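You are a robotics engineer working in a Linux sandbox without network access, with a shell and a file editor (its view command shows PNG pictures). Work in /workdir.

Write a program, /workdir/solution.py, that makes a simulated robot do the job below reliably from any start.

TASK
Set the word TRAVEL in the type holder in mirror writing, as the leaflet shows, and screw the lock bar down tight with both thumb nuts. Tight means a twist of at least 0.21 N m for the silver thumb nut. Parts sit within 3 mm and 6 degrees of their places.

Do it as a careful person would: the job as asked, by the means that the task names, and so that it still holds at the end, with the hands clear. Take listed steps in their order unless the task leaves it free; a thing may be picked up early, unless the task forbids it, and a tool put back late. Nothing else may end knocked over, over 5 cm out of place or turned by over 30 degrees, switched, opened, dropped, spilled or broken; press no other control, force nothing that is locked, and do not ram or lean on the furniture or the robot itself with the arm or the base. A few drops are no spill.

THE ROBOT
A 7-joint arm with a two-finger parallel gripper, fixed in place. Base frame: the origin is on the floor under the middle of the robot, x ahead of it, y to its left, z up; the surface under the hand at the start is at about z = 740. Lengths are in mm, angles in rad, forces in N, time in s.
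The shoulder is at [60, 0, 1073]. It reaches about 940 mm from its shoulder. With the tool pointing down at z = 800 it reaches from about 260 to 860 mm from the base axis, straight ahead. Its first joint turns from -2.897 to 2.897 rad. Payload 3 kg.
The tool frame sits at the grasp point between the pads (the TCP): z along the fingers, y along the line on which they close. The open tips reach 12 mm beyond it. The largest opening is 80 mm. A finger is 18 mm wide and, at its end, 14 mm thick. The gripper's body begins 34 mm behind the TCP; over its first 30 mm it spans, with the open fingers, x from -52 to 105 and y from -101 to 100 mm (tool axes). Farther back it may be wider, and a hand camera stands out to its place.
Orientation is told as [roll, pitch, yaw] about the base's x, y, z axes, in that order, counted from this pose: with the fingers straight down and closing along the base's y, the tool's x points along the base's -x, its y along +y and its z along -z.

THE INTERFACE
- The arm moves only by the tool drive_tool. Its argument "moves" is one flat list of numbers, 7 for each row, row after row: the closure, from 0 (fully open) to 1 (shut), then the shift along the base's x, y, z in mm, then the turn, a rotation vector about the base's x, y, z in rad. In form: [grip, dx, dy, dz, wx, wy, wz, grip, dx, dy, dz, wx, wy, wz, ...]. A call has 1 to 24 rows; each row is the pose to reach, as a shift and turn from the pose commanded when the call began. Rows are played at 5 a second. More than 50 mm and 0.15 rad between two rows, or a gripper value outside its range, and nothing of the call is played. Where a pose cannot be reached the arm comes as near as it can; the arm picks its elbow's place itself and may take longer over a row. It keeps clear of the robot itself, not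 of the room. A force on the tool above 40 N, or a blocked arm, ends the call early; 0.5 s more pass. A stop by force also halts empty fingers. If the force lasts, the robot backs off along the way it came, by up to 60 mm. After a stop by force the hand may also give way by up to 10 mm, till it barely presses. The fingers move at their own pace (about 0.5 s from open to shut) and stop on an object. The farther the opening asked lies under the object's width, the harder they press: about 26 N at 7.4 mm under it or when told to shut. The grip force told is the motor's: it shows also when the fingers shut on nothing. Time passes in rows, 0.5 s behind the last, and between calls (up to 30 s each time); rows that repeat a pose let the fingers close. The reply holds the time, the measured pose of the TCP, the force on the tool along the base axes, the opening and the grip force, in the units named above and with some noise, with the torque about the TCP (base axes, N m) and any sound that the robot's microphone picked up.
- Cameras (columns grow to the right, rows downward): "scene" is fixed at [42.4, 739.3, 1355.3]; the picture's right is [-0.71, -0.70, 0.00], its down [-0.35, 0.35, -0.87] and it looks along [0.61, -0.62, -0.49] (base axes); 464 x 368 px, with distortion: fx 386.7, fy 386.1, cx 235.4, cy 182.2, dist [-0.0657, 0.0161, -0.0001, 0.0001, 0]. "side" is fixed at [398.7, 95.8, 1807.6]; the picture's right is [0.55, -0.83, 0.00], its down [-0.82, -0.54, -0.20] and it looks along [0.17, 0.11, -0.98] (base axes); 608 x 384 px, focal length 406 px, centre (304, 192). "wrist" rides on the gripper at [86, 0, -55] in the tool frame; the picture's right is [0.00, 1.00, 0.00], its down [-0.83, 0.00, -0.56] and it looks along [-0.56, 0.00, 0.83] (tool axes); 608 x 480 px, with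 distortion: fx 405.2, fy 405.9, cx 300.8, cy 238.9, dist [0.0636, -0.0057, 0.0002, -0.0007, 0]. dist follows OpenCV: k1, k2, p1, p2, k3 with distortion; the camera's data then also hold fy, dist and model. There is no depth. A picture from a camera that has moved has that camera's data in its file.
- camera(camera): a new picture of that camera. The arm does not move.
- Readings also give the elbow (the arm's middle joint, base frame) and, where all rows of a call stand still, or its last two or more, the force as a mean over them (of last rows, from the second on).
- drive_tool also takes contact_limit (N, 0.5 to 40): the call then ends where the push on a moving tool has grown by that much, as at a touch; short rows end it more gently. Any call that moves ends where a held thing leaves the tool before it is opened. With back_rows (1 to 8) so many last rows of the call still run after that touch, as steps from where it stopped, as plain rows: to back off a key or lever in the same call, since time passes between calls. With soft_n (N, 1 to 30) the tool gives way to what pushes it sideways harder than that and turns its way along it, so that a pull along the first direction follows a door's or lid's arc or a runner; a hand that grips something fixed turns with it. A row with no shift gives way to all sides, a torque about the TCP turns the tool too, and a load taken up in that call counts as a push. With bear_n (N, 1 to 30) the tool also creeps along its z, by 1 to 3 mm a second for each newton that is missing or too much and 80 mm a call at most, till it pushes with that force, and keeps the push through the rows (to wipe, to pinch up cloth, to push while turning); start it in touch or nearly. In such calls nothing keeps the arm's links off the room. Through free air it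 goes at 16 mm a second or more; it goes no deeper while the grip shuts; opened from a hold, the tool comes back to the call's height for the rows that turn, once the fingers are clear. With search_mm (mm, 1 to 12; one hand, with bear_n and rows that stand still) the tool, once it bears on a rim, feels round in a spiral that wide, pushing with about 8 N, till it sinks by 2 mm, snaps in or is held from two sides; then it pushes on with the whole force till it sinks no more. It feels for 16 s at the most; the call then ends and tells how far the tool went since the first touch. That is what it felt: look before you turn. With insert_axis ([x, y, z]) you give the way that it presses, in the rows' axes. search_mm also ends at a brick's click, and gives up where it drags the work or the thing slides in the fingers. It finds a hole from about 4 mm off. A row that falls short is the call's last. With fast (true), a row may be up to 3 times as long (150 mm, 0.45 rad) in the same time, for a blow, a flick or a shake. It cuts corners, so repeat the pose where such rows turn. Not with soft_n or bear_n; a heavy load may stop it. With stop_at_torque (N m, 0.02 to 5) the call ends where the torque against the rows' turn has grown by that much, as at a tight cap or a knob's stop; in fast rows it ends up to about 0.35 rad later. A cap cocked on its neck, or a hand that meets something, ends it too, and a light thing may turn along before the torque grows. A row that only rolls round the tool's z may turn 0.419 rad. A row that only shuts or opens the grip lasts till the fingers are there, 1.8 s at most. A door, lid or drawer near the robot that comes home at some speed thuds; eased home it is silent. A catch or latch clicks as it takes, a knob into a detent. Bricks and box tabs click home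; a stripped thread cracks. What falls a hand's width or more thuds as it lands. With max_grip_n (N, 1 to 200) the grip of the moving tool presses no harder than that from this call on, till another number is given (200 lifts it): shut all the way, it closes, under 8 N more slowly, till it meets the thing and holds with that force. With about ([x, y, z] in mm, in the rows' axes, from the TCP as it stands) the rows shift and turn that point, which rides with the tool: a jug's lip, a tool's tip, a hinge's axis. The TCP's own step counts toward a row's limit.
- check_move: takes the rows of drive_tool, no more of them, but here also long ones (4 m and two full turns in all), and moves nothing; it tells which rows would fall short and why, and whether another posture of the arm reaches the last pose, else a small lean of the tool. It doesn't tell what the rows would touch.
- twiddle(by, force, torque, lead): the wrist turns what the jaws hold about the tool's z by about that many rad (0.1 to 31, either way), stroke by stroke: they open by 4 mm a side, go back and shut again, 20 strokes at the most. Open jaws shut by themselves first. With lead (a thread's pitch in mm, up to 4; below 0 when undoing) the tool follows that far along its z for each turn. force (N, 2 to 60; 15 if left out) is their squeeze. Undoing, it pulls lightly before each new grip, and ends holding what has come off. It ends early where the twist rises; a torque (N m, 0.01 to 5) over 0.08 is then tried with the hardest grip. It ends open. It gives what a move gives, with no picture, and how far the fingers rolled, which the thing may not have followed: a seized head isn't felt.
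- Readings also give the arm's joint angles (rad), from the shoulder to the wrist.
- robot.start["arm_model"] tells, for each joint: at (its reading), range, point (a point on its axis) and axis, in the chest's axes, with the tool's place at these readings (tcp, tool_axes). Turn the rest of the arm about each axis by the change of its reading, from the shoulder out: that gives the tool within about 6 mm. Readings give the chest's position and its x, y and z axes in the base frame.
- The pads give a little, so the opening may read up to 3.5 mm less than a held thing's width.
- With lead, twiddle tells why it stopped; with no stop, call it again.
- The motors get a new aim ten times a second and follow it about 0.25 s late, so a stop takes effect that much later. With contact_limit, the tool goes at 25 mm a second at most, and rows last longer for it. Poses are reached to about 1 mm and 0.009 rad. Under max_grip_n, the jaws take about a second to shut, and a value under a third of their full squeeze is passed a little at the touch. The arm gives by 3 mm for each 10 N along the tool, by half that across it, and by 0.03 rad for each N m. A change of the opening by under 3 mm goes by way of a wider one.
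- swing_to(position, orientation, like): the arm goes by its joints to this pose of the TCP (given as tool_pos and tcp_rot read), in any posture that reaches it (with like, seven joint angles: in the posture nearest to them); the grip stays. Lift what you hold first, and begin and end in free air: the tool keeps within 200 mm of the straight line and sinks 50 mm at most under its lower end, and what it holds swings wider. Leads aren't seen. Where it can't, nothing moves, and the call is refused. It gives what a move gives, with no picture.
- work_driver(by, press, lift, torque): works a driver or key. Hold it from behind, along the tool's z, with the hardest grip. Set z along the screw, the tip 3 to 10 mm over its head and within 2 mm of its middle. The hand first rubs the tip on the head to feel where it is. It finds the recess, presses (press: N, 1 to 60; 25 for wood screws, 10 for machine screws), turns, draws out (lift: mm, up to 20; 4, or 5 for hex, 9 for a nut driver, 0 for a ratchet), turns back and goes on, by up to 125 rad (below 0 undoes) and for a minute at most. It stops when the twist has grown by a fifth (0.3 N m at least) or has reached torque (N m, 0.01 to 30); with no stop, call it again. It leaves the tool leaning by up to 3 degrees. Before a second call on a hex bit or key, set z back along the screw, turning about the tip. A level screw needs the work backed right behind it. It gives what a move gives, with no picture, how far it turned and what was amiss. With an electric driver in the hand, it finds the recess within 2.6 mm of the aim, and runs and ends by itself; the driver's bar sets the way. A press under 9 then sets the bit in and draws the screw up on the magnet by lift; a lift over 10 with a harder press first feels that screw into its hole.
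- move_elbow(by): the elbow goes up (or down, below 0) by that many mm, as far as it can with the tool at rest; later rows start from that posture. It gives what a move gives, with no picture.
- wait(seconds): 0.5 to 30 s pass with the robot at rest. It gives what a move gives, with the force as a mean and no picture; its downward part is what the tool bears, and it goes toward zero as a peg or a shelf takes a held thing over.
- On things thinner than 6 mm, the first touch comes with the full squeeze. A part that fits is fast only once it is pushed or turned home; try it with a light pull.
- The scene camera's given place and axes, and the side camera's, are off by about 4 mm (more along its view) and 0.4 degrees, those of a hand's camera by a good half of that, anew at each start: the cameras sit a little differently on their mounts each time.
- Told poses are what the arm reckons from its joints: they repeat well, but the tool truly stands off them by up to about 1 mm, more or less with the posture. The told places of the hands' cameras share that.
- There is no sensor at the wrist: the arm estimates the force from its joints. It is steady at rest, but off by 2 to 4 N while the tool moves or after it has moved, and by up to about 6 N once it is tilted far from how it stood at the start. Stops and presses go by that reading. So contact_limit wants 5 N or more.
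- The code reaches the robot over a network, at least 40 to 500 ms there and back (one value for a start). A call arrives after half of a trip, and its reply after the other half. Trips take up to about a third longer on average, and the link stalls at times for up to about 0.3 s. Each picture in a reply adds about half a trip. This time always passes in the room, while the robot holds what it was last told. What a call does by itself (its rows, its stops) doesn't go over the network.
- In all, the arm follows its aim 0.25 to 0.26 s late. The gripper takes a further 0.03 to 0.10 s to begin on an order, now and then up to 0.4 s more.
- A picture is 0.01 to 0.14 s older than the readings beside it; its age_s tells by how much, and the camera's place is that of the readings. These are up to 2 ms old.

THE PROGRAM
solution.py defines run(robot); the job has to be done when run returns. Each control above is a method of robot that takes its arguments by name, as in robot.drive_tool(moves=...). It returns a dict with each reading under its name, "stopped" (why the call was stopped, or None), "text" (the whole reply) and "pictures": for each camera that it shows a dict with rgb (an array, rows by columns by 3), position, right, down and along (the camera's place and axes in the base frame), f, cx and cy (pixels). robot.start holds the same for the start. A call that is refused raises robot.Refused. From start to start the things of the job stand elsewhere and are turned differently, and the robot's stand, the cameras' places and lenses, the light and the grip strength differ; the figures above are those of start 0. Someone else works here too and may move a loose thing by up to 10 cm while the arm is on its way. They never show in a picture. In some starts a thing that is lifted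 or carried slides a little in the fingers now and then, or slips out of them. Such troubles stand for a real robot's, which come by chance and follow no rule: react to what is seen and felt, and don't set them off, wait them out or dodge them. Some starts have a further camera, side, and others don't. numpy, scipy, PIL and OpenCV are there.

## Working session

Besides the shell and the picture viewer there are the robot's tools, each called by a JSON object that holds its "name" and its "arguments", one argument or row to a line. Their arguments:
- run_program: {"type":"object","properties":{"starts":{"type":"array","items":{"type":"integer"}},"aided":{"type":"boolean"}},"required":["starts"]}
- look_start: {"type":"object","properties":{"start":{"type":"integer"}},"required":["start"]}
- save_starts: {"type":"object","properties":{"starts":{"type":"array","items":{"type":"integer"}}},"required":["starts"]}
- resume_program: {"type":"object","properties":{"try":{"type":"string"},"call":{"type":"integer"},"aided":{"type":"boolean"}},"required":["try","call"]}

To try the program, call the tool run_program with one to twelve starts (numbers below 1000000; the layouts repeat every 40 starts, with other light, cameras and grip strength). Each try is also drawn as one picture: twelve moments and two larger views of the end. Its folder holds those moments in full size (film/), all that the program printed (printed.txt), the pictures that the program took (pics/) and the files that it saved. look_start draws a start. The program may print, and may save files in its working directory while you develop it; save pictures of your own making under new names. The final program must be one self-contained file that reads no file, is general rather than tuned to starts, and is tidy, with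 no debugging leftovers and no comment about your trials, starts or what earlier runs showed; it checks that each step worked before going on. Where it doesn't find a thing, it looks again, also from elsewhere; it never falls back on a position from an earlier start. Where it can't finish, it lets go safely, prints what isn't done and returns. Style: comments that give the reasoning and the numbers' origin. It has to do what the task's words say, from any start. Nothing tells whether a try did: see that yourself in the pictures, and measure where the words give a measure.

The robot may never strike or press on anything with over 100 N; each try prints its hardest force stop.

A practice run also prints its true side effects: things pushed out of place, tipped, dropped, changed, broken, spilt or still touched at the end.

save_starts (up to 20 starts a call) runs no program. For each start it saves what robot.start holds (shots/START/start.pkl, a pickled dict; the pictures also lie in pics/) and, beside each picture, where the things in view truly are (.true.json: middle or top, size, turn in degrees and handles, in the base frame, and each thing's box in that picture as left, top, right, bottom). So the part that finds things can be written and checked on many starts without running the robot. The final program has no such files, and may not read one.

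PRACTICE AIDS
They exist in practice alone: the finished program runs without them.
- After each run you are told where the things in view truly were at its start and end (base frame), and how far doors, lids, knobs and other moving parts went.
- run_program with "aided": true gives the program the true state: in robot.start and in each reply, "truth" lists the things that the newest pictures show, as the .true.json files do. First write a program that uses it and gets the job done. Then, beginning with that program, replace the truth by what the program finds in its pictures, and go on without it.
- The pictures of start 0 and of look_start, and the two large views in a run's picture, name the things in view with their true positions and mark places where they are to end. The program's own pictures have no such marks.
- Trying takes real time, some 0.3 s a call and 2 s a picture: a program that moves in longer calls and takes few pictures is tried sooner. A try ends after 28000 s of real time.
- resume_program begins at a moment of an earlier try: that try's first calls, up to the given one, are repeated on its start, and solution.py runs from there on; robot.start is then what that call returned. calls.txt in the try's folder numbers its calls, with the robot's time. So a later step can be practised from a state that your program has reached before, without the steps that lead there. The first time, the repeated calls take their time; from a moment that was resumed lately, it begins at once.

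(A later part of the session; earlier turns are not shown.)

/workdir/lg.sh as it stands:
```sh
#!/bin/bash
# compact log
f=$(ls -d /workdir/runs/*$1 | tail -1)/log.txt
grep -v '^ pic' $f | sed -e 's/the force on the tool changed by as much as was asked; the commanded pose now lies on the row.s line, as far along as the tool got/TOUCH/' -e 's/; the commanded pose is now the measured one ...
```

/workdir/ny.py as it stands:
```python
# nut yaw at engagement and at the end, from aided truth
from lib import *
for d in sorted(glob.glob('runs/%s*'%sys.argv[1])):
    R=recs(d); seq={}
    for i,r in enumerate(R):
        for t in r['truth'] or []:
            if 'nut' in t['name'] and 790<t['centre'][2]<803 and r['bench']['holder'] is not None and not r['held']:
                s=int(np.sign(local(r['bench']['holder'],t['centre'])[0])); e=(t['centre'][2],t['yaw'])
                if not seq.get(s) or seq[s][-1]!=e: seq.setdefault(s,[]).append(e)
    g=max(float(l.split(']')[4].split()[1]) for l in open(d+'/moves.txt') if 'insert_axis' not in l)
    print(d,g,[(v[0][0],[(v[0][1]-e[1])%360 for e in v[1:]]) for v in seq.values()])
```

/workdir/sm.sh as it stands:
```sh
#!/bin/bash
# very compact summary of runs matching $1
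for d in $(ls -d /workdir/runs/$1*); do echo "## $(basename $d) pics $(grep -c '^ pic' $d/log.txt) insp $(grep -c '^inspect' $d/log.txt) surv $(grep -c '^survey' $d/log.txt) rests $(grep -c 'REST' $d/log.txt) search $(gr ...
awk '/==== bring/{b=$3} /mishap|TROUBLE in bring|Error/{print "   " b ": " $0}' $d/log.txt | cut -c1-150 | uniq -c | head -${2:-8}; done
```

{"name": "run_program", "arguments": {
  "starts": [41,46,52,56,57,58,60,72,73,74,75,79],
  "aided": true
}}

```text
start 41: the program ran to its end; ended at 1600 s after 842 calls; force stops 0; side effects: none; picture: runs/035_start41/film.png
truly, at the start (base frame, mm): brass letter v type middle [585.0, 118.0, 769.0], turned 137.0 degrees; brass letter e type middle [741.0, 491.0, 769.0], turned -81.0 degrees; brass letter t type middle [724.0, 315.0, 769.0], turned 102.0 degrees; brass letter a type middle [566.0, 160.0, 769.0], turned -99.0 degrees; brass letter l type middle [616.0, -146.0, 769.0], turned 175.0 degrees; brass letter r type middle [838.0, 208.0, 769.0], turned -22.0 degrees; lock bar middle [775.0, 170.0, 765.0], turned -90.0 degrees; silver thumb nut middle [605.0, 376.0, 757.0], turned -158.0 degrees; silver thumb nut middle [796.0, -98.0, 757.0], turned 34.0 degrees; pink t-shirt middle [488.0, -524.0, 763.0], its own corners (two of the hem, then the upper outer ends) [[544.0, -573.0, 775.0], [392.0, -575.0, 742.0], [474.0, -429.0, 741.0], [563.0, -556.0, 767.0]], the middle of its top edge [555.0, -570.0, 742.0], 25% lying open
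truly, at the end (base frame, mm): brass letter v type middle [667.0, 183.0, 783.0], turned -90.0 degrees; brass letter e type middle [666.0, 207.0, 783.0], turned -90.0 degrees; brass letter t type middle [667.0, 110.0, 783.0], turned -90.0 degrees; brass letter a type middle [667.0, 159.0, 783.0], turned -91.0 degrees; brass letter l type middle [667.0, 232.0, 783.0], turned -90.0 degrees; brass letter r type middle [666.0, 134.0, 783.0], turned -90.0 degrees; lock bar middle [667.0, 170.0, 783.0], turned -90.0 degrees; silver thumb nut middle [666.0, 71.0, 793.0], turned 132.0 degrees; silver thumb nut middle [667.0, 271.0, 793.0], turned 1.0 degrees; type holder middle [667.0, 171.0, 776.0], turned -90.0 degrees; green project board middle [707.0, 171.0, 751.0], turned -90.0 degrees; brass letter f type middle [707.0, -19.0, 769.0], turned -90.0 degrees; brass letter k type middle [637.0, 421.0, 769.0], turned -90.0 degrees; journal title leaflet middle [970.0, 170.0, 873.0], turned -90.0 degrees
A thumb nut is down on the bar and bears a twist of 0.28 N m.
A thumb nut is down on the bar and bears a twist of 0.28 N m.
TRAVEL is set, and both thumb nuts hold the lock bar down tight.

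start 46: the program ran to its end; ended at 2115 s after 1166 calls; force stops 0; side effects: none; picture: runs/035_start46/film.png
truly, at the start (base frame, mm): brass letter v type middle [496.0, -47.0, 759.0], turned -84.0 degrees; brass letter e type middle [551.0, 62.0, 769.0], turned 156.0 degrees; brass letter t type middle [493.0, 186.0, 759.0], turned 120.0 degrees; brass letter a type middle [547.0, -286.0, 769.0], turned -84.0 degrees; brass letter l type middle [497.0, -190.0, 759.0], turned 45.0 degrees; brass letter r type middle [787.0, 41.0, 769.0], turned 122.0 degrees; lock bar middle [725.0, 20.0, 765.0], turned -90.0 degrees; silver thumb nut middle [537.0, 302.0, 757.0], turned -48.0 degrees; silver thumb nut middle [758.0, -133.0, 757.0], turned 122.0 degrees; brass letter f type middle [655.0, -170.0, 769.0], turned -90.0 degrees
truly, at the end (base frame, mm): brass letter v type middle [613.0, 32.0, 783.0], turned -91.0 degrees; brass letter e type middle [614.0, 56.0, 783.0], turned -90.0 degrees; brass letter t type middle [613.0, -41.0, 783.0], turned -90.0 degrees; brass letter a type middle [613.0, 7.0, 783.0], turned -90.0 degrees; brass letter l type middle [614.0, 81.0, 783.0], turned -90.0 degrees; brass letter r type middle [614.0, -17.0, 783.0], turned -90.0 degrees; lock bar middle [613.0, 20.0, 783.0], turned -90.0 degrees; silver thumb nut middle [614.0, 120.0, 793.0], turned -122.0 degrees; silver thumb nut middle [613.0, -80.0, 793.0], turned 125.0 degrees; type holder middle [613.0, 20.0, 776.0], turned -90.0 degrees; green project board middle [654.0, 20.0, 751.0], turned -90.0 degrees; brass letter f type middle [654.0, -170.0, 769.0], turned -90.0 degrees; brass letter k type middle [584.0, 270.0, 769.0],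 turned -90.0 degrees; journal title leaflet middle [927.0, 18.0, 873.0], turned -91.0 degrees
A thumb nut is down on the bar and bears a twist of 0.28 N m.
A thumb nut is down on the bar and bears a twist of 0.25 N m.
TRAVEL is set, and both thumb nuts hold the lock bar down tight.

start 52: the program ran to its end; ended at 1191 s after 766 calls; force stops 1, the hardest at 40 N; side effects: none; picture: runs/035_start52/film.png
truly, at the start (base frame, mm): brass letter v type middle [649.0, 172.0, 769.0], turned -59.0 degrees; brass letter e type middle [625.0, 0.0, 769.0], turned -54.0 degrees; brass letter t type middle [736.0, 348.0, 769.0], turned 47.0 degrees; brass letter a type middle [822.0, -101.0, 769.0], turned 104.0 degrees; brass letter l type middle [590.0, -43.0, 759.0], turned 166.0 degrees; brass letter r type middle [689.0, -255.0, 769.0], turned -121.0 degrees; lock bar middle [825.0, 70.0, 765.0], turned -90.0 degrees; silver thumb nut middle [588.0, 141.0, 747.0], turned 119.0 degrees; silver thumb nut middle [619.0, 74.0, 757.0], turned -156.0 degrees
truly, at the end (base frame, mm): brass letter v type middle [715.0, 82.0, 783.0], turned -90.0 degrees; brass letter e type middle [714.0, 107.0, 783.0], turned -91.0 degrees; brass letter t type middle [714.0, 9.0, 783.0], turned -90.0 degrees; brass letter a type middle [714.0, 58.0, 783.0], turned -90.0 degrees; brass letter l type middle [715.0, 132.0, 783.0], turned -90.0 degrees; brass letter r type middle [714.0, 33.0, 783.0], turned -91.0 degrees; lock bar middle [714.0, 69.0, 783.0], turned -90.0 degrees; silver thumb nut middle [715.0, 170.0, 793.0], turned 117.0 degrees; silver thumb nut middle [714.0, -30.0, 793.0], turned -149.0 degrees; type holder middle [714.0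, 70.0, 776.0], turned -90.0 degrees; green project board middle [755.0, 70.0, 751.0], turned -90.0 degrees; brass letter f type middle [755.0, -120.0, 769.0], turned -90.0 degrees; brass letter k type middle [685.0, 320.0, 769.0], turned -90.0 degrees; journal title leaflet middle [1026.0, 57.0, 873.0], turned -89.0 degrees
A thumb nut is down on the bar and bears a twist of 0.28 N m.
A thumb nut is down on the bar and bears a twist of 0.28 N m.
TRAVEL is set, and both thumb nuts hold the lock bar down tight.

start 56: the program ran to its end; ended at 1203 s after 788 calls; force stops 0; side effects: none; picture: runs/035_start56/film.png
truly, at the start (base frame, mm): brass letter v type middle [679.0, 194.0, 769.0], turned -174.0 degrees; brass letter e type middle [681.0, 409.0, 769.0], turned -26.0 degrees; brass letter t type middle [579.0, 350.0, 769.0], turned 12.0 degrees; brass letter a type middle [736.0, -116.0, 769.0], turned 122.0 degrees; brass letter l type middle [794.0, 11.0, 769.0], turned -119.0 degrees; brass letter r type middle [516.0, 218.0, 769.0], turned 71.0 degrees; lock bar middle [725.0, 170.0, 765.0], turned -90.0 degrees; silver thumb nut middle [764.0, 328.0, 757.0], turned 178.0 degrees; silver thumb nut middle [683.0, -169.0, 757.0], turned 109.0 degrees; brass letter f type middle [655.0, -20.0, 769.0], turned -90.0 degrees
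truly, at the end (base frame, mm): brass letter v type middle [614.0, 183.0, 783.0], turned -90.0 degrees; brass letter e type middle [615.0, 207.0, 783.0], turned -90.0 degrees; brass letter t type middle [615.0, 109.0, 783.0], turned -90.0 degrees; brass letter a type middle [615.0, 158.0, 783.0], turned -90.0 degrees; brass letter l type middle [615.0, 231.0, 783.0], turned -90.0 degrees; brass letter r type middle [615.0, 134.0, 783.0], turned -90.0 degrees; lock bar middle [614.0, 171.0, 783.0], turned -90.0 degrees; silver thumb nut middle [615.0, 70.0, 793.0], turned 151.0 degrees; silver thumb nut middle [615.0, 270.0, 793.0], turned 30.0 degrees; type holder middle [615.0, 170.0, 776.0], turned -90.0 degrees; green project board middle [654.0, 170.0, 751.0], turned -90.0 degrees; brass letter f type middle [654.0, -20.0, 769.0], turned -90.0 degrees; brass letter k type middle [584.0, 420.0, 769.0], turned -90.0 degrees; journal title leaflet middle [921.0, 170.0, 873.0], turned -91.0 degrees
A thumb nut is down on the bar and bears a twist of 0.25 N m.
A thumb nut is down on the bar and bears a twist of 0.28 N m.
TRAVEL is set, and both thumb nuts hold the lock bar down tight.

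start 57: the program ran to its end; ended at 1240 s after 808 calls; force stops 0; side effects: none; picture: runs/035_start57/film.png
truly, at the start (base frame, mm): brass letter v type middle [818.0, 164.0, 769.0], turned -156.0 degrees; brass letter e type middle [813.0, 339.0, 769.0], turned -88.0 degrees; brass letter t type middle [831.0, 86.0, 769.0], turned -89.0 degrees; brass letter a type middle [844.0, -149.0, 769.0], turned -2.0 degrees; brass letter l type middle [572.0, -117.0, 769.0], turned -131.0 degrees; brass letter r type middle [796.0, -168.0, 769.0], turned 130.0 degrees; lock bar middle [775.0, 70.0, 765.0], turned -90.0 degrees; silver thumb nut middle [844.0, -43.0, 757.0], turned -11.0 degrees; silver thumb nut middle [582.0, 64.0, 757.0], turned -120.0 degrees; brass letter k type middle [635.0, 320.0, 769.0], turned -90.0 degrees; type holder middle [665.0, 70.0, 776.0], turned -90.0 degrees
truly, at the end (base frame, mm): brass letter v type middle [664.0, 83.0, 783.0], turned -90.0 degrees; brass letter e type middle [664.0, 107.0, 783.0], turned -90.0 degrees; brass letter t type middle [664.0, 9.0, 783.0], turned -90.0 degrees; brass letter a type middle [664.0, 58.0, 783.0], turned -90.0 degrees; brass letter l type middle [663.0, 132.0, 783.0], turned -89.0 degrees; brass letter r type middle [664.0, 34.0, 783.0], turned -90.0 degrees; lock bar middle [664.0, 70.0, 783.0], turned -89.0 degrees; silver thumb nut middle [663.0, 170.0, 793.0], turned -43.0 degrees; silver thumb nut middle [664.0, -30.0, 793.0], turned -131.0 degrees; type holder middle [664.0, 70.0, 776.0], turned -90.0 degrees; green project board middle [705.0, 70.0, 751.0], turned -90.0 degrees; brass letter f type middle [705.0, -120.0, 769.0], turned -90.0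 degrees; brass letter k type middle [635.0, 320.0, 769.0], turned -90.0 degrees; journal title leaflet middle [976.0, 78.0, 873.0], turned -92.0 degrees
A thumb nut is down on the bar and bears a twist of 0.28 N m.
A thumb nut is down on the bar and bears a twist of 0.28 N m.
TRAVEL is set, and both thumb nuts hold the lock bar down tight.

start 58: the program ran to its end; ended at 1424 s after 826 calls; force stops 0; side effects: none; picture: runs/035_start58/film.png
truly, at the start (base frame, mm): brass letter v type middle [597.0, 214.0, 769.0], turned 0.0 degrees; brass letter e type middle [780.0, 440.0, 769.0], turned -80.0 degrees; brass letter t type middle [722.0, 408.0, 769.0], turned 152.0 degrees; brass letter a type middle [809.0, -46.0, 769.0], turned 98.0 degrees; brass letter l type middle [631.0, -186.0, 769.0], turned 97.0 degrees; brass letter r type middle [552.0, -75.0, 759.0], turned -170.0 degrees; lock bar middle [775.0, 120.0, 765.0], turned -90.0 degrees; silver thumb nut middle [823.0, 357.0, 757.0], turned 110.0 degrees; silver thumb nut middle [805.0, -109.0, 757.0], turned 127.0 degrees; type holder middle [665.0, 120.0, 776.0], turned -90.0 degrees; brass letter k type middle [635.0, 370.0, 769.0], turned -90.0 degrees; green project board middle [705.0, 120.0, 751.0], turned -90.0 degrees; brass letter f type middle [705.0, -70.0, 769.0], turned -90.0 degrees
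truly, at the end (base frame, mm): brass letter v type middle [665.0, 132.0, 783.0], turned -90.0 degrees; brass letter e type middle [666.0, 156.0, 783.0], turned -91.0 degrees; brass letter t type middle [665.0, 58.0, 783.0], turned -90.0 degrees; brass letter a type middle [665.0, 107.0, 783.0], turned -90.0 degrees; brass letter l type middle [665.0, 181.0, 783.0], turned -90.0 degrees; brass letter r type middle [665.0, 83.0, 783.0], turned -90.0 degrees; lock bar middle [666.0, 120.0, 783.0], turned -90.0 degrees; silver thumb nut middle [666.0, 220.0, 793.0], turned -156.0 degrees; silver thumb nut middle [665.0, 20.0, 793.0], turned 48.0 degrees; type holder middle [665.0, 120.0, 776.0], turned -90.0 degrees; green project board middle [706.0, 120.0, 751.0], turned -90.0 degrees; brass letter f type middle [706.0, -70.0, 769.0], turned -90.0 degrees; brass letter k type middle [636.0, 370.0, 769.0], turned -90.0 degrees; journal title leaflet middle [971.0, 70.0, 873.0], turned -87.0 degrees
A thumb nut is down on the bar and bears a twist of 0.28 N m.
A thumb nut is down on the bar and bears a twist of 0.28 N m.
TRAVEL is set, and both thumb nuts hold the lock bar down tight.

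start 60: the program ran to its end; ended at 1166 s after 776 calls; force stops 0; side effects: none; picture: runs/035_start60/film.png
truly, at the start (base frame, mm): brass letter v type middle [517.0, 258.0, 769.0], turned 16.0 degrees; brass letter e type middle [738.0, 219.0, 769.0], turned -20.0 degrees; brass letter t type middle [774.0, 69.0, 769.0], turned -10.0 degrees; brass letter a type middle [546.0, 57.0, 769.0], turned 169.0 degrees; brass letter l type middle [689.0, -237.0, 769.0], turned 30.0 degrees; brass letter r type middle [782.0, -6.0, 769.0], turned 5.0 degrees; lock bar middle [725.0, 70.0, 765.0], turned -90.0 degrees; silver thumb nut middle [640.0, 346.0, 757.0], turned -56.0 degrees; silver thumb nut middle [569.0, -233.0, 757.0], turned 48.0 degrees; brass letter f type middle [655.0, -120.0, 769.0], turned -90.0 degrees; type holder middle [615.0, 70.0, 776.0], turned -90.0 degrees
truly, at the end (base frame, mm): brass letter v type middle [614.0, 83.0, 783.0], turned -90.0 degrees; brass letter e type middle [614.0, 107.0, 783.0], turned -90.0 degrees; brass letter t type middle [614.0, 9.0, 783.0], turned -90.0 degrees; brass letter a type middle [614.0, 58.0, 783.0], turned -90.0 degrees; brass letter l type middle [614.0, 131.0, 783.0], turned -90.0 degrees; brass letter r type middle [613.0, 34.0, 783.0], turned -90.0 degrees; lock bar middle [614.0, 69.0, 783.0], turned -90.0 degrees; silver thumb nut middle [613.0, -30.0, 793.0], turned -82.0 degrees; silver thumb nut middle [614.0, 170.0, 793.0], turned 51.0 degrees; type holder middle [614.0, 70.0, 776.0], turned -90.0 degrees; green project board middle [655.0, 70.0, 751.0], turned -90.0 degrees; brass letter f type middle [655.0, -120.0, 769.0], turned -90.0 degrees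; brass letter k type middle [585.0, 320.0, 769.0], turned -90.0 degrees; journal title leaflet middle [921.0, 22.0, 873.0], turned -93.0 degrees
A thumb nut is down on the bar and bears a twist of 0.25 N m.
A thumb nut is down on the bar and bears a twist of 0.28 N m.
TRAVEL is set, and both thumb nuts hold the lock bar down tight.

start 72: the program ran to its end; ended at 1904 s after 1029 calls; force stops 0; side effects: none; picture: runs/035_start72/film.png
truly, at the start (base frame, mm): brass letter v type middle [528.0, 63.0, 750.0], turned 176.0 degrees; brass letter e type middle [748.0, 504.0, 769.0], turned -83.0 degrees; brass letter t type middle [840.0, 321.0, 769.0], turned 36.0 degrees; brass letter a type middle [823.0, 58.0, 769.0], turned -58.0 degrees; brass letter l type middle [615.0, -44.0, 769.0], turned 61.0 degrees; brass letter r type middle [766.0, -94.0, 769.0], turned 7.0 degrees; lock bar middle [775.0, 170.0, 765.0], turned -90.0 degrees; silver thumb nut middle [552.0, 246.0, 749.0], turned -138.0 degrees; silver thumb nut middle [577.0, 131.0, 757.0], turned -125.0 degrees; type holder middle [665.0, 170.0, 776.0], turned -90.0 degrees; green project board middle [705.0, 170.0, 751.0], turned -90.0 degrees; brass letter f type middle [705.0, -20.0, 769.0], turned -90.0 degrees
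truly, at the end (base frame, mm): brass letter v type middle [666.0, 182.0, 783.0], turned -91.0 degrees; brass letter e type middle [666.0, 206.0, 783.0], turned -90.0 degrees; brass letter t type middle [666.0, 108.0, 783.0], turned -90.0 degrees; brass letter a type middle [666.0, 158.0, 783.0], turned -91.0 degrees; brass letter l type middle [666.0, 231.0, 783.0], turned -90.0 degrees; brass letter r type middle [666.0, 133.0, 783.0], turned -90.0 degrees; lock bar middle [666.0, 169.0, 783.0], turned -90.0 degrees; silver thumb nut middle [666.0, 270.0, 793.0], turned -161.0 degrees; silver thumb nut middle [665.0, 70.0, 793.0], turned -134.0 degrees; type holder middle [666.0, 170.0, 776.0], turned -90.0 degrees; green project board middle [707.0, 170.0, 751.0], turned -90.0 degrees; brass letter f type middle [707.0, -20.0, 769.0], turned -90.0 degrees; brass letter k type middle [637.0, 420.0, 769.0], turned -90.0 degrees; journal title leaflet middle [977.0, 133.0, 873.0], turned -90.0 degrees
A thumb nut is down on the bar and bears a twist of 0.28 N m.
A thumb nut is down on the bar and bears a twist of 0.28 N m.
TRAVEL is set, and both thumb nuts hold the lock bar down tight.

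start 73: the program ran to its end; ended at 1321 s after 830 calls; force stops 0; side effects: none; picture: runs/035_start73/film.png
truly, at the start (base frame, mm): brass letter v type middle [775.0, 316.0, 769.0], turned -174.0 degrees; brass letter e type middle [697.0, 388.0, 769.0], turned 62.0 degrees; brass letter t type middle [535.0, 251.0, 769.0], turned -71.0 degrees; brass letter a type middle [600.0, -259.0, 750.0], turned -80.0 degrees; brass letter l type middle [702.0, -188.0, 769.0], turned 162.0 degrees; brass letter r type middle [540.0, -133.0, 769.0], turned -164.0 degrees; lock bar middle [725.0, 120.0, 765.0], turned -90.0 degrees; silver thumb nut middle [780.0, 405.0, 757.0], turned 34.0 degrees; silver thumb nut middle [489.0, 57.0, 747.0], turned -148.0 degrees; brass letter k type middle [585.0, 370.0, 769.0], turned -90.0 degrees; type holder middle [615.0, 120.0, 776.0], turned -90.0 degrees
truly, at the end (base frame, mm): brass letter v type middle [613.0, 132.0, 783.0], turned -90.0 degrees; brass letter e type middle [613.0, 157.0, 783.0], turned -90.0 degrees; brass letter t type middle [614.0, 58.0, 783.0], turned -90.0 degrees; brass letter a type middle [613.0, 107.0, 783.0], turned -90.0 degrees; brass letter l type middle [613.0, 181.0, 783.0], turned -90.0 degrees; brass letter r type middle [614.0, 83.0, 783.0], turned -90.0 degrees; lock bar middle [613.0, 119.0, 783.0], turned -90.0 degrees; silver thumb nut middle [614.0, 220.0, 793.0], turned 113.0 degrees; silver thumb nut middle [614.0, 20.0, 793.0], turned -153.0 degrees; type holder middle [614.0, 120.0, 776.0], turned -90.0 degrees; green project board middle [655.0, 120.0, 751.0], turned -90.0 degrees; brass letter f type middle [655.0, -70.0, 769.0], turned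 -90.0 degrees; brass letter k type middle [585.0, 370.0, 769.0], turned -90.0 degrees; journal title leaflet middle [923.0, 57.0, 873.0], turned -89.0 degrees
A thumb nut is down on the bar and bears a twist of 0.28 N m.
A thumb nut is down on the bar and bears a twist of 0.28 N m.
TRAVEL is set, and both thumb nuts hold the lock bar down tight.

start 74: the program ran to its end; ended at 1550 s after 816 calls; force stops 0; side effects: none; picture: runs/035_start74/film.png
truly, at the start (base frame, mm): brass letter v type middle [214.0, 675.0, 769.0], turned 10.0 degrees; brass letter e type middle [274.0, 564.0, 759.0], turned 33.0 degrees; brass letter t type middle [354.0, 807.0, 769.0], turned -140.0 degrees; brass letter a type middle [697.0, 444.0, 769.0], turned 141.0 degrees; brass letter l type middle [386.0, 447.0, 759.0], turned -152.0 degrees; brass letter r type middle [506.0, 324.0, 759.0], turned 31.0 degrees; lock bar middle [499.0, 668.0, 765.0], turned -45.0 degrees; silver thumb nut middle [455.0, 647.0, 757.0], turned 36.0 degrees; silver thumb nut middle [641.0, 449.0, 757.0], turned -89.0 degrees; type holder middle [421.0, 590.0, 776.0], turned -45.0 degrees; brass letter k type middle [223.0, 746.0, 769.0], turned -45.0 degrees; green project board middle [449.0, 619.0, 751.0], turned -45.0 degrees
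truly, at the end (base frame, mm): brass letter v type middle [409.0, 596.0, 783.0], turned -43.0 degrees; brass letter e type middle [391.0, 612.0, 783.0], turned -43.0 degrees; brass letter t type middle [463.0, 545.0, 783.0], turned -44.0 degrees; brass letter a type middle [427.0, 579.0, 783.0], turned -43.0 degrees; brass letter l type middle [374.0, 629.0, 783.0], turned -43.0 degrees; brass letter r type middle [445.0, 562.0, 783.0], turned -44.0 degrees; lock bar middle [418.0, 587.0, 783.0], turned -43.0 degrees; silver thumb nut middle [491.0, 519.0, 793.0], turned 18.0 degrees; silver thumb nut middle [345.0, 656.0, 793.0], turned -165.0 degrees; type holder middle [418.0, 587.0, 776.0], turned -43.0 degrees; green project board middle [449.0, 619.0, 751.0], turned -45.0 degrees; brass letter f type middle [583.0, 484.0, 769.0], turned -45.0 degrees; brass letter k type middle [223.0, 746.0, 769.0], turned -45.0 degrees; journal title leaflet middle [651.0, 796.0, 873.0], turned -43.0 degrees
A thumb nut is down on the bar and bears a twist of 0.25 N m.
A thumb nut is down on the bar and bears a twist of 0.25 N m.
TRAVEL is set, and both thumb nuts hold the lock bar down tight.

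start 75: the program ran to its end; ended at 1306 s after 860 calls; force stops 0; side effects: none; picture: runs/035_start75/film.png
truly, at the start (base frame, mm): brass letter v type middle [592.0, 381.0, 759.0], turned 23.0 degrees; brass letter e type middle [641.0, 248.0, 769.0], turned -72.0 degrees; brass letter t type middle [639.0, 288.0, 769.0], turned -101.0 degrees; brass letter a type middle [573.0, -102.0, 750.0], turned -81.0 degrees; brass letter l type middle [840.0, -132.0, 769.0], turned 161.0 degrees; brass letter r type middle [784.0, -136.0, 769.0], turned -140.0 degrees; lock bar middle [825.0, 170.0, 765.0], turned -90.0 degrees; silver thumb nut middle [624.0, 149.0, 757.0], turned -173.0 degrees; silver thumb nut middle [872.0, 49.0, 757.0], turned 11.0 degrees; type holder middle [715.0, 170.0, 776.0], turned -90.0 degrees; brass letter f type middle [755.0, -20.0, 769.0], turned -90.0 degrees; green project board middle [755.0, 170.0, 751.0], turned -90.0 degrees
truly, at the end (base frame, mm): brass letter v type middle [716.0, 182.0, 783.0], turned -90.0 degrees; brass letter e type middle [716.0, 206.0, 783.0], turned -90.0 degrees; brass letter t type middle [716.0, 108.0, 783.0], turned -90.0 degrees; brass letter a type middle [716.0, 157.0, 783.0], turned -90.0 degrees; brass letter l type middle [716.0, 231.0, 783.0], turned -90.0 degrees; brass letter r type middle [716.0, 133.0, 783.0], turned -90.0 degrees; lock bar middle [716.0, 169.0, 783.0], turned -90.0 degrees; silver thumb nut middle [716.0, 70.0, 793.0], turned 131.0 degrees; silver thumb nut middle [716.0, 270.0, 793.0], turned 125.0 degrees; type holder middle [716.0, 170.0, 776.0], turned -90.0 degrees; green project board middle [757.0, 170.0, 751.0], turned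 -90.0 degrees; brass letter f type middle [757.0, -20.0, 769.0], turned -90.0 degrees; brass letter k type middle [687.0, 420.0, 769.0], turned -90.0 degrees; journal title leaflet middle [1028.0, 166.0, 873.0], turned -89.0 degrees
A thumb nut is down on the bar and bears a twist of 0.28 N m.
A thumb nut is down on the bar and bears a twist of 0.28 N m.
TRAVEL is set, and both thumb nuts hold the lock bar down tight.

start 79: the program ran to its end; ended at 864 s after 441 calls; force stops 0; side effects: none; picture: runs/035_start79/film.png
truly, at the start (base frame, mm): brass letter v type middle [541.0, -42.0, 769.0], turned -137.0 degrees; brass letter e type middle [755.0, 213.0, 769.0], turned 17.0 degrees; brass letter t type middle [731.0, 345.0, 769.0], turned 161.0 degrees; brass letter a type middle [772.0, 23.0, 769.0], turned 150.0 degrees; brass letter l type middle [475.0, -133.0, 750.0], turned 95.0 degrees; brass letter r type middle [471.0, -155.0, 750.0], turned -15.0 degrees; lock bar middle [725.0, 70.0, 765.0], turned -90.0 degrees; silver thumb nut middle [679.0, 110.0, 757.0], turned 1.0 degrees; silver thumb nut middle [781.0, -180.0, 757.0], turned 38.0 degrees; type holder middle [615.0, 70.0, 776.0], turned -90.0 degrees; green project board middle [655.0, 70.0, 751.0], turned -90.0 degrees; brass letter f type middle [655.0, -120.0, 769.0], turned -90.0 degrees; brass letter k type middle [585.0, 320.0, 769.0], turned -90.0 degrees
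truly, at the end (base frame, mm): brass letter v type middle [541.0, -42.0, 769.0], turned -137.0 degrees; brass letter e type middle [755.0, 213.0, 769.0], turned 17.0 degrees; brass letter t type middle [615.0, 9.0, 783.0], turned -90.0 degrees; brass letter a type middle [772.0, 23.0, 769.0], turned 150.0 degrees; brass letter l type middle [475.0, -133.0, 750.0], turned 95.0 degrees; brass letter r type middle [494.0, -158.0, 750.0], turned -13.0 degrees; lock bar middle [725.0, 70.0, 765.0], turned -90.0 degrees; silver thumb nut middle [679.0, 110.0, 757.0], turned 1.0 degrees; silver thumb nut middle [781.0, -180.0, 757.0], turned 38.0 degrees; brass letter f type middle [655.0, -120.0, 769.0], turned -90.0 degrees; type holder middle [615.0, 70.0, 776.0], turned -90.0 degrees; green project board middle [655.0, 70.0, 751.0], turned -90.0 degrees
Stopped, since there is no way to grip type R. Not done: type R, type A, type V, type E, type L, the lock bar, 2 of the thumb nuts.
```

```bash
cd /workdir && ./sm.sh 035 2>&1 | cut -c1-220 | head -60; python ny.py 035; wc -l src/*.py
```

```text
## 035_start41 pics 66 insp 6 surv 1 rests 2 search 2 strokes 82 cpu 77.26
      1    A: mishap: the hand did not get there (stopped in row 8: the held thing left the tool; the commanded pose is now the measured one)
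## 035_start46 pics 132 insp 28 surv 1 rests 10 search 5 strokes 84 cpu 205.4
      1    R: mishap: the hand did not get there (stopped in row 15: the held thing left the tool; the commanded pose is now the measured one)
      1    L: mishap: the hand did not get there (stopped in row 24: the held thing left the tool; the commanded pose is now the measured one)
      1    L: mishap: the hand did not get there (stopped in row 8: the held thing left the tool; the commanded pose is now the measured one)
      2    L: mishap: the hand did not get there (stopped in row 10: the held thing left the tool; the commanded pose is now the measured one)
## 035_start52 pics 54 insp 4 surv 1 rests 0 search 1 strokes 82 cpu 54.01
## 035_start56 pics 54 insp 3 surv 1 rests 1 search 3 strokes 84 cpu 67.44
## 035_start57 pics 60 insp 5 surv 1 rests 2 search 1 strokes 82 cpu 75.09
## 035_start58 pics 62 insp 6 surv 1 rests 2 search 4 strokes 82 cpu 72.93
## 035_start60 pics 53 insp 2 surv 1 rests 0 search 0 strokes 84 cpu 54.09
      1    V: mishap: the hand did not get there (stopped in row 9: the held thing left the tool; the commanded pose is now the measured one)
## 035_start72 pics 101 insp 17 surv 1 rests 8 search 1 strokes 82 cpu 138.0
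      1    T: mishap: type T slipped out of the fingers
      1    T: mishap: the hand did not get there (stopped in row 9: the held thing left the tool; the commanded pose is now the measured one)
      1    E: mishap: the hand did not get there (stopped in row 17: the held thing left the tool; the commanded pose is now the measured one)
      1    nut: mishap: the hand did not get there (stopped in row 2: the held thing left the tool; the commanded pose is now the measured one)
## 035_start73 pics 66 insp 8 surv 1 rests 2 search 4 strokes 82 cpu 63.70
## 035_start74 pics 59 insp 4 surv 1 rests 1 search 4 strokes 85 cpu 65.37
      1    R: mishap: the hand did not get there (stopped in row 20: the held thing left the tool; the commanded pose is now the measured one)
## 035_start75 pics 70 insp 7 surv 1 rests 3 search 2 strokes 82 cpu 79.79
      1    A: mishap: the hand did not get there (stopped in row 7: the held thing left the tool; the commanded pose is now the measured one)
## 035_start79 pics 127 insp 27 surv 4 rests 0 search 0 strokes 0 cpu 227.6
     14    R: mishap: there is no way to grip type R
      1    R: TROUBLE in bring there is no way to grip type R
runs/035_start41 40.0 [(799.0, [80.0]), (799.0, [82.0])]
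runs/035_start46 22.8 [(799.0, [70.0]), (799.0, [68.0])]
runs/035_start52 40.8 [(799.0, [74.0]), (799.0, [77.0])]
runs/035_start56 22.9 [(799.0, [67.0, 66.0]), (799.0, [68.0])]
runs/035_start57 37.5 [(799.0, [79.0, 78.0]), (799.0, [81.0])]
runs/035_start58 37.6 [(799.0, [79.0, 78.0]), (799.0, [81.0])]
runs/035_start60 28.1 [(799.0, [74.0, 73.0]), (799.0, [75.0])]
runs/035_start72 30.8 [(799.0, [82.0]), (799.0, [85.0])]
runs/035_start73 27.1 [(799.0, [78.0]), (799.0, [81.0])]
runs/035_start74 22.8 [(799.0, [67.0]), (799.0, [70.0])]
runs/035_start75 40.0 [(799.0, [79.0]), (799.0, [72.0])]
runs/035_start79 28.4 []
   113 src/a_core.py
   123 src/b_shapes.py
   114 src/c_parts.py
   166 src/d_vision.py
   311 src/e_find.py
   399 src/f_bench.py
    97 src/g_arm.py
   251 src/h_plan.py
   170 src/i_scout.py
   214 src/j_job.py
   111 src/k_job.py
    66 src/t_dev.py
    12 src/t_state.py
    40 src/t_survey.py
     7 src/t_x1.py
  2194 total
```

```bash
cd /workdir && ./lg.sh 035_start79 200 | head -80; ls runs/035_start79
```

```text
corr [-0.122 -0.252 -1.814 -0.005 0.001 -0. ] holder [615.342 71.075 750.164] -89.85526763417765
survey
 update [5, 6, 7, 8, 9, 10, 11, 12] 11.4s ['+bar@[725.2 71.1 764.8] t0 y90 s0.0', '+F@[ 655.1 -119.2 768.8] t0 y-90 s1.8', '+E@[755.6 214.3 768.6] t0 y17 s1.3', '+T@[731. 346.2 768.6] t0 y160 s1.2', '
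==== bring T
inspect
 update [13, 14] 0.2s ['T@[731.1 346. 769.2] t0 y160 s2.1'] [] doubts [('T', 474, -143, 754)]
plan 0.0s T@[731.1 346. 769.2] t0 y160 s2.1 k 212 final at [ 0. 0. 32.5] lean 0->0 cost 0.1 [672.163 0.906 -2.32 ]
 update [15] 0.2s ['T@[731.2 345.8 768.9] t0 y161 s2.3', 'K@[585.3 320.5 768.9] t0 y-89 s1.1'] [] doubts [('T', 474, -143, 754)]
hold [ 1.004 0.721 0.528 0.001 -0. -0. ] 0.78 opening 16.0
holder [-0.154 -0.227 0.083 -0. -0. -0.001] 1.0
 off [-0.29 0.095 -0.273 0. 0.001 0.005]
 down [-0.195 0.2 0.827 0. 0.001 -0.003]
holder [ 0.364 0.185 -0.191 -0. 0. 0.001] 0.95
 in_place type T [ 0.076 -0.195 -1.049 -0.001 0.003 0.026] 0.74 ('T', np.float64(2.3099729154651483))
==== bring R
inspect
 update [18, 19] 0.5s [] [] doubts [('T', 474, -140, 754)]
inspect
 update [20, 21] 1.3s ['bar@[725.4 71. 765. ] t0 y90 s0.0', 'A@[772.4 24.1 768.9] t0 y150 s2.1'] [] doubts [('T', 474, -140, 754)]
inspect
 update [22, 23] 0.2s ['K@[585.2 321.1 768.7] t0 y-91 s2.1'] [] doubts [('T', 474, -140, 754)]
inspect
 update [24, 25] 0.6s ['V@[540.8 -41. 769.2] t0 y-136 s2.1'] [] doubts [('T', 473, -136, 754)]
inspect
 update [26, 27] 0.9s ['bar@[725.4 71.1 765.1] t0 y90 s0.0', 'E@[755.3 214. 768.9] t0 y18 s2.1'] [] doubts [('T', 473, -136, 754)]
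survey
 update [28, 29, 30, 31, 32, 33, 34, 35] 4.3s ['F@[ 655.2 -119.2 769. ] t0 y-89 s1.8', 'nut@[679.1 110.8 757. ] t0 y-47 s0.0'] [] doubts [('T', 473, -143, 754), ('N', 603, 167, 793)]
inspect
 update [36, 37] 0.7s [] [] doubts [('N', 603, 167, 793), ('T', 474, -146, 754)]
survey
 update [38, 39, 40, 41, 42, 43, 44, 45, 46, 47, 48, 49, 50, 51, 52] 5.7s ['F@[ 654.9 -119.4 769.2] t0 y-91 s1.7', 'E@[755.3 214.2 768.8] t0 y19 s1.6', 'V@[541.1 -41. 768.7] t0 y-136 s2.0', 'nut@[ 780
inspect
 update [53, 54] 0.6s [] [] doubts [('T', 475, -140, 754)]
survey
 update [55, 56, 57, 58, 59, 60, 61, 62] 6.4s ['bar@[725. 71.2 764.9] t0 y90 s0.0', 'F@[ 655.2 -118.8 768.7] t0 y-91 s2.1', 'K@[585.4 321.1 768.8] t0 y-91 s1.9', 'nut@[ 781.3 -178.9 756.6] t0 y-9 s0.0
inspect
 update [63, 64] 0.4s ['R@[ 471.4 -154.2 749.5] t93 y-25 s1.3', 'None@[ 475.2 -132.6 748.7] t97 y-10 s0.0'] [] doubts []
inspect
 update [65, 66] 0.3s ['R@[ 471.5 -154.2 749.3] t93 y-27 s1.3', 'None@[ 475.4 -132.6 748.6] t97 y-12 s0.0'] [] doubts []
plan NONE R@[ 471.5 -154.2 749.3] t93 y-27 s1.3
push [ 434.102 -149.581 756.62 ] [ 453.44 -154.681 756.62 ]
inspect
 update [67, 68] 0.6s ['L@[ 475.5 -132.9 748.7] t96 y97 s1.3', '+R@[ 485.9 -158. 749.2] t93 y-25 s1.3'] [] doubts []
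inspect
 update [69, 70] 0.3s ['L@[ 475.2 -133.2 748.9] t95 y98 s1.4', 'R@[ 485.5 -158.1 749.4] t93 y-30 s1.3'] [] doubts []
plan NONE R@[ 485.5 -158.1 749.4] t93 y-30 s1.3
push [ 446.758 -158.145 756.62 ] [ 466.758 -158.104 756.62 ]
 #241 drive_tool {'contact_limit': 9} | stopped in row 4: TOUCH | time: 414.0 ; tool_pos: [461.2, -158.7, 756.7] ; ft_force: [-2.7, -1.4, 2.3] ; torque: [-0.02, 0.01, -0.04] ; gripper_width: 0.0 ; gra
inspect
 update [71, 72] 0.5s ['V@[540.5 -41.4 769. ] t0 y-136 s2.0', '+R@[ 494.7 -157.5 749.5] t91 y6 s1.1'] ['-L@[ 475.2 -133.2 748.9] t95 y98 s1.4'] doubts []
inspect
 update [73, 74] 0.8s ['V@[540.9 -41.5 769. ] t0 y-137 s2.0', 'R@[ 494.6 -157.6 749.4] t91 y-75 s1.4', '+L@[ 475.3 -133.2 748.7] t96 y98 s1.3'] [] doubts []
plan NONE R@[ 494.6 -157.6 749.4] t91 y-75 s1.4
mishap: there is no way to grip type R
 update [75, 76] 1.1s ['L@[ 474.9 -133. 749.1] t95 y98 s1.3', '+R@[ 494.2 -157.3 749.9] t91 y-40 s0.9', '+None@[540.2 -41.1 769.3] t0 y-138 s0.0'] ['-V@[540.9 -41.5 769. ] t0 y-137 s2.0'] doubts []
inspect
 update [77, 78] 0.4s ['L@[ 475.3 -133.1 748.9] t95 y98 s1.3', 'R@[ 494.5 -157.6 749.6] t90 y-66 s1.4', 'None@[540.7 -41.6 769. ] t0 y-137 s0.0'] [] doubts []
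plan NONE R@[ 494.5 -157.6 749.6] t90 y-66 s1.4
mishap: there is no way to grip type R
 update [79, 80] 0.4s ['L@[ 475.2 -133.3 748.7] t96 y98 s1.3', '+R@[ 494.5 -157.7 749.6] t91 y-38 s0.9'] [] doubts []
inspect
 update [81, 82] 0.4s ['L@[ 475.4 -133.1 748.9] t96 y98 s1.3', 'None@[540.6 -41.6 769. ] t0 y-137 s0.0', 'R@[ 494.7 -157.6 749.5] t91 y-67 s1.4'] [] doubts []
plan NONE R@[ 494.7 -157.6 749.5] t91 y-67 s1.4
mishap: there is no way to grip type R
 update [83, 84] 0.5s ['L@[ 475. -133.2 748.9] t95 y98 s1.3', '+R@[ 494.4 -157.5 749.7] t91 y-42 s0.9'] [] doubts []
inspect
 update [85, 86] 0.3s ['L@[ 475.5 -133. 748.6] t96 y98 s1.4', 'None@[540.2 -41.9 769. ] t0 y-137 s0.0', 'R@[ 494.9 -157.6 749.2] t91 y-65 s1.4'] [] doubts []
plan NONE R@[ 494.9 -157.6 749.2] t91 y-65 s1.4
mishap: there is no way to grip type R
 update [87, 88] 0.4s ['L@[ 475.1 -133.3 748.4] t96 y98 s1.4', '+R@[ 494.4 -157.6 749.3] t91 y-49 s0.9'] [] doubts []
inspect
 update [89, 90] 0.4s ['L@[ 475.1 -133. 748.9] t95 y98 s1.4', 'None@[540.4 -41.5 769. ] t0 y-137 s0.0', 'R@[ 494.5 -157.5 749.6] t91 y-69 s1.4'] [] doubts []
plan NONE R@[ 494.5 -157.5 749.6] t91 y-69 s1.4
mishap: there is no way to grip type R
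 update [91, 92] 0.6s ['L@[ 475.1 -133.3 748.6] t95 y98 s1.4', '+R@[ 494.5 -157.6 749.3] t91 y-45 s0.9'] [] doubts []
inspect
 update [93, 94] 0.4s ['L@[ 475.2 -133.2 749.2] t95 y98 s1.4', 'None@[540.6 -41.6 769. ] t0 y-137 s0.0', 'R@[ 494.5 -157.6 749.8] t91 y-64 s1.4'] [] doubts []
plan NONE R@[ 494.5 -157.6 749.8] t91 y-64 s1.4
mishap: there is no way to grip type R
 update [95, 96] 0.6s ['L@[ 475.2 -133.4 748.3] t96 y98 s1.4', '+R@[ 494.5 -157.7 749.1] t91 y-49 s0.9'] [] doubts []
calls.txt
film
film.png
log.txt
moves.txt
pics
printed.txt
solution.py
views.pkl
```

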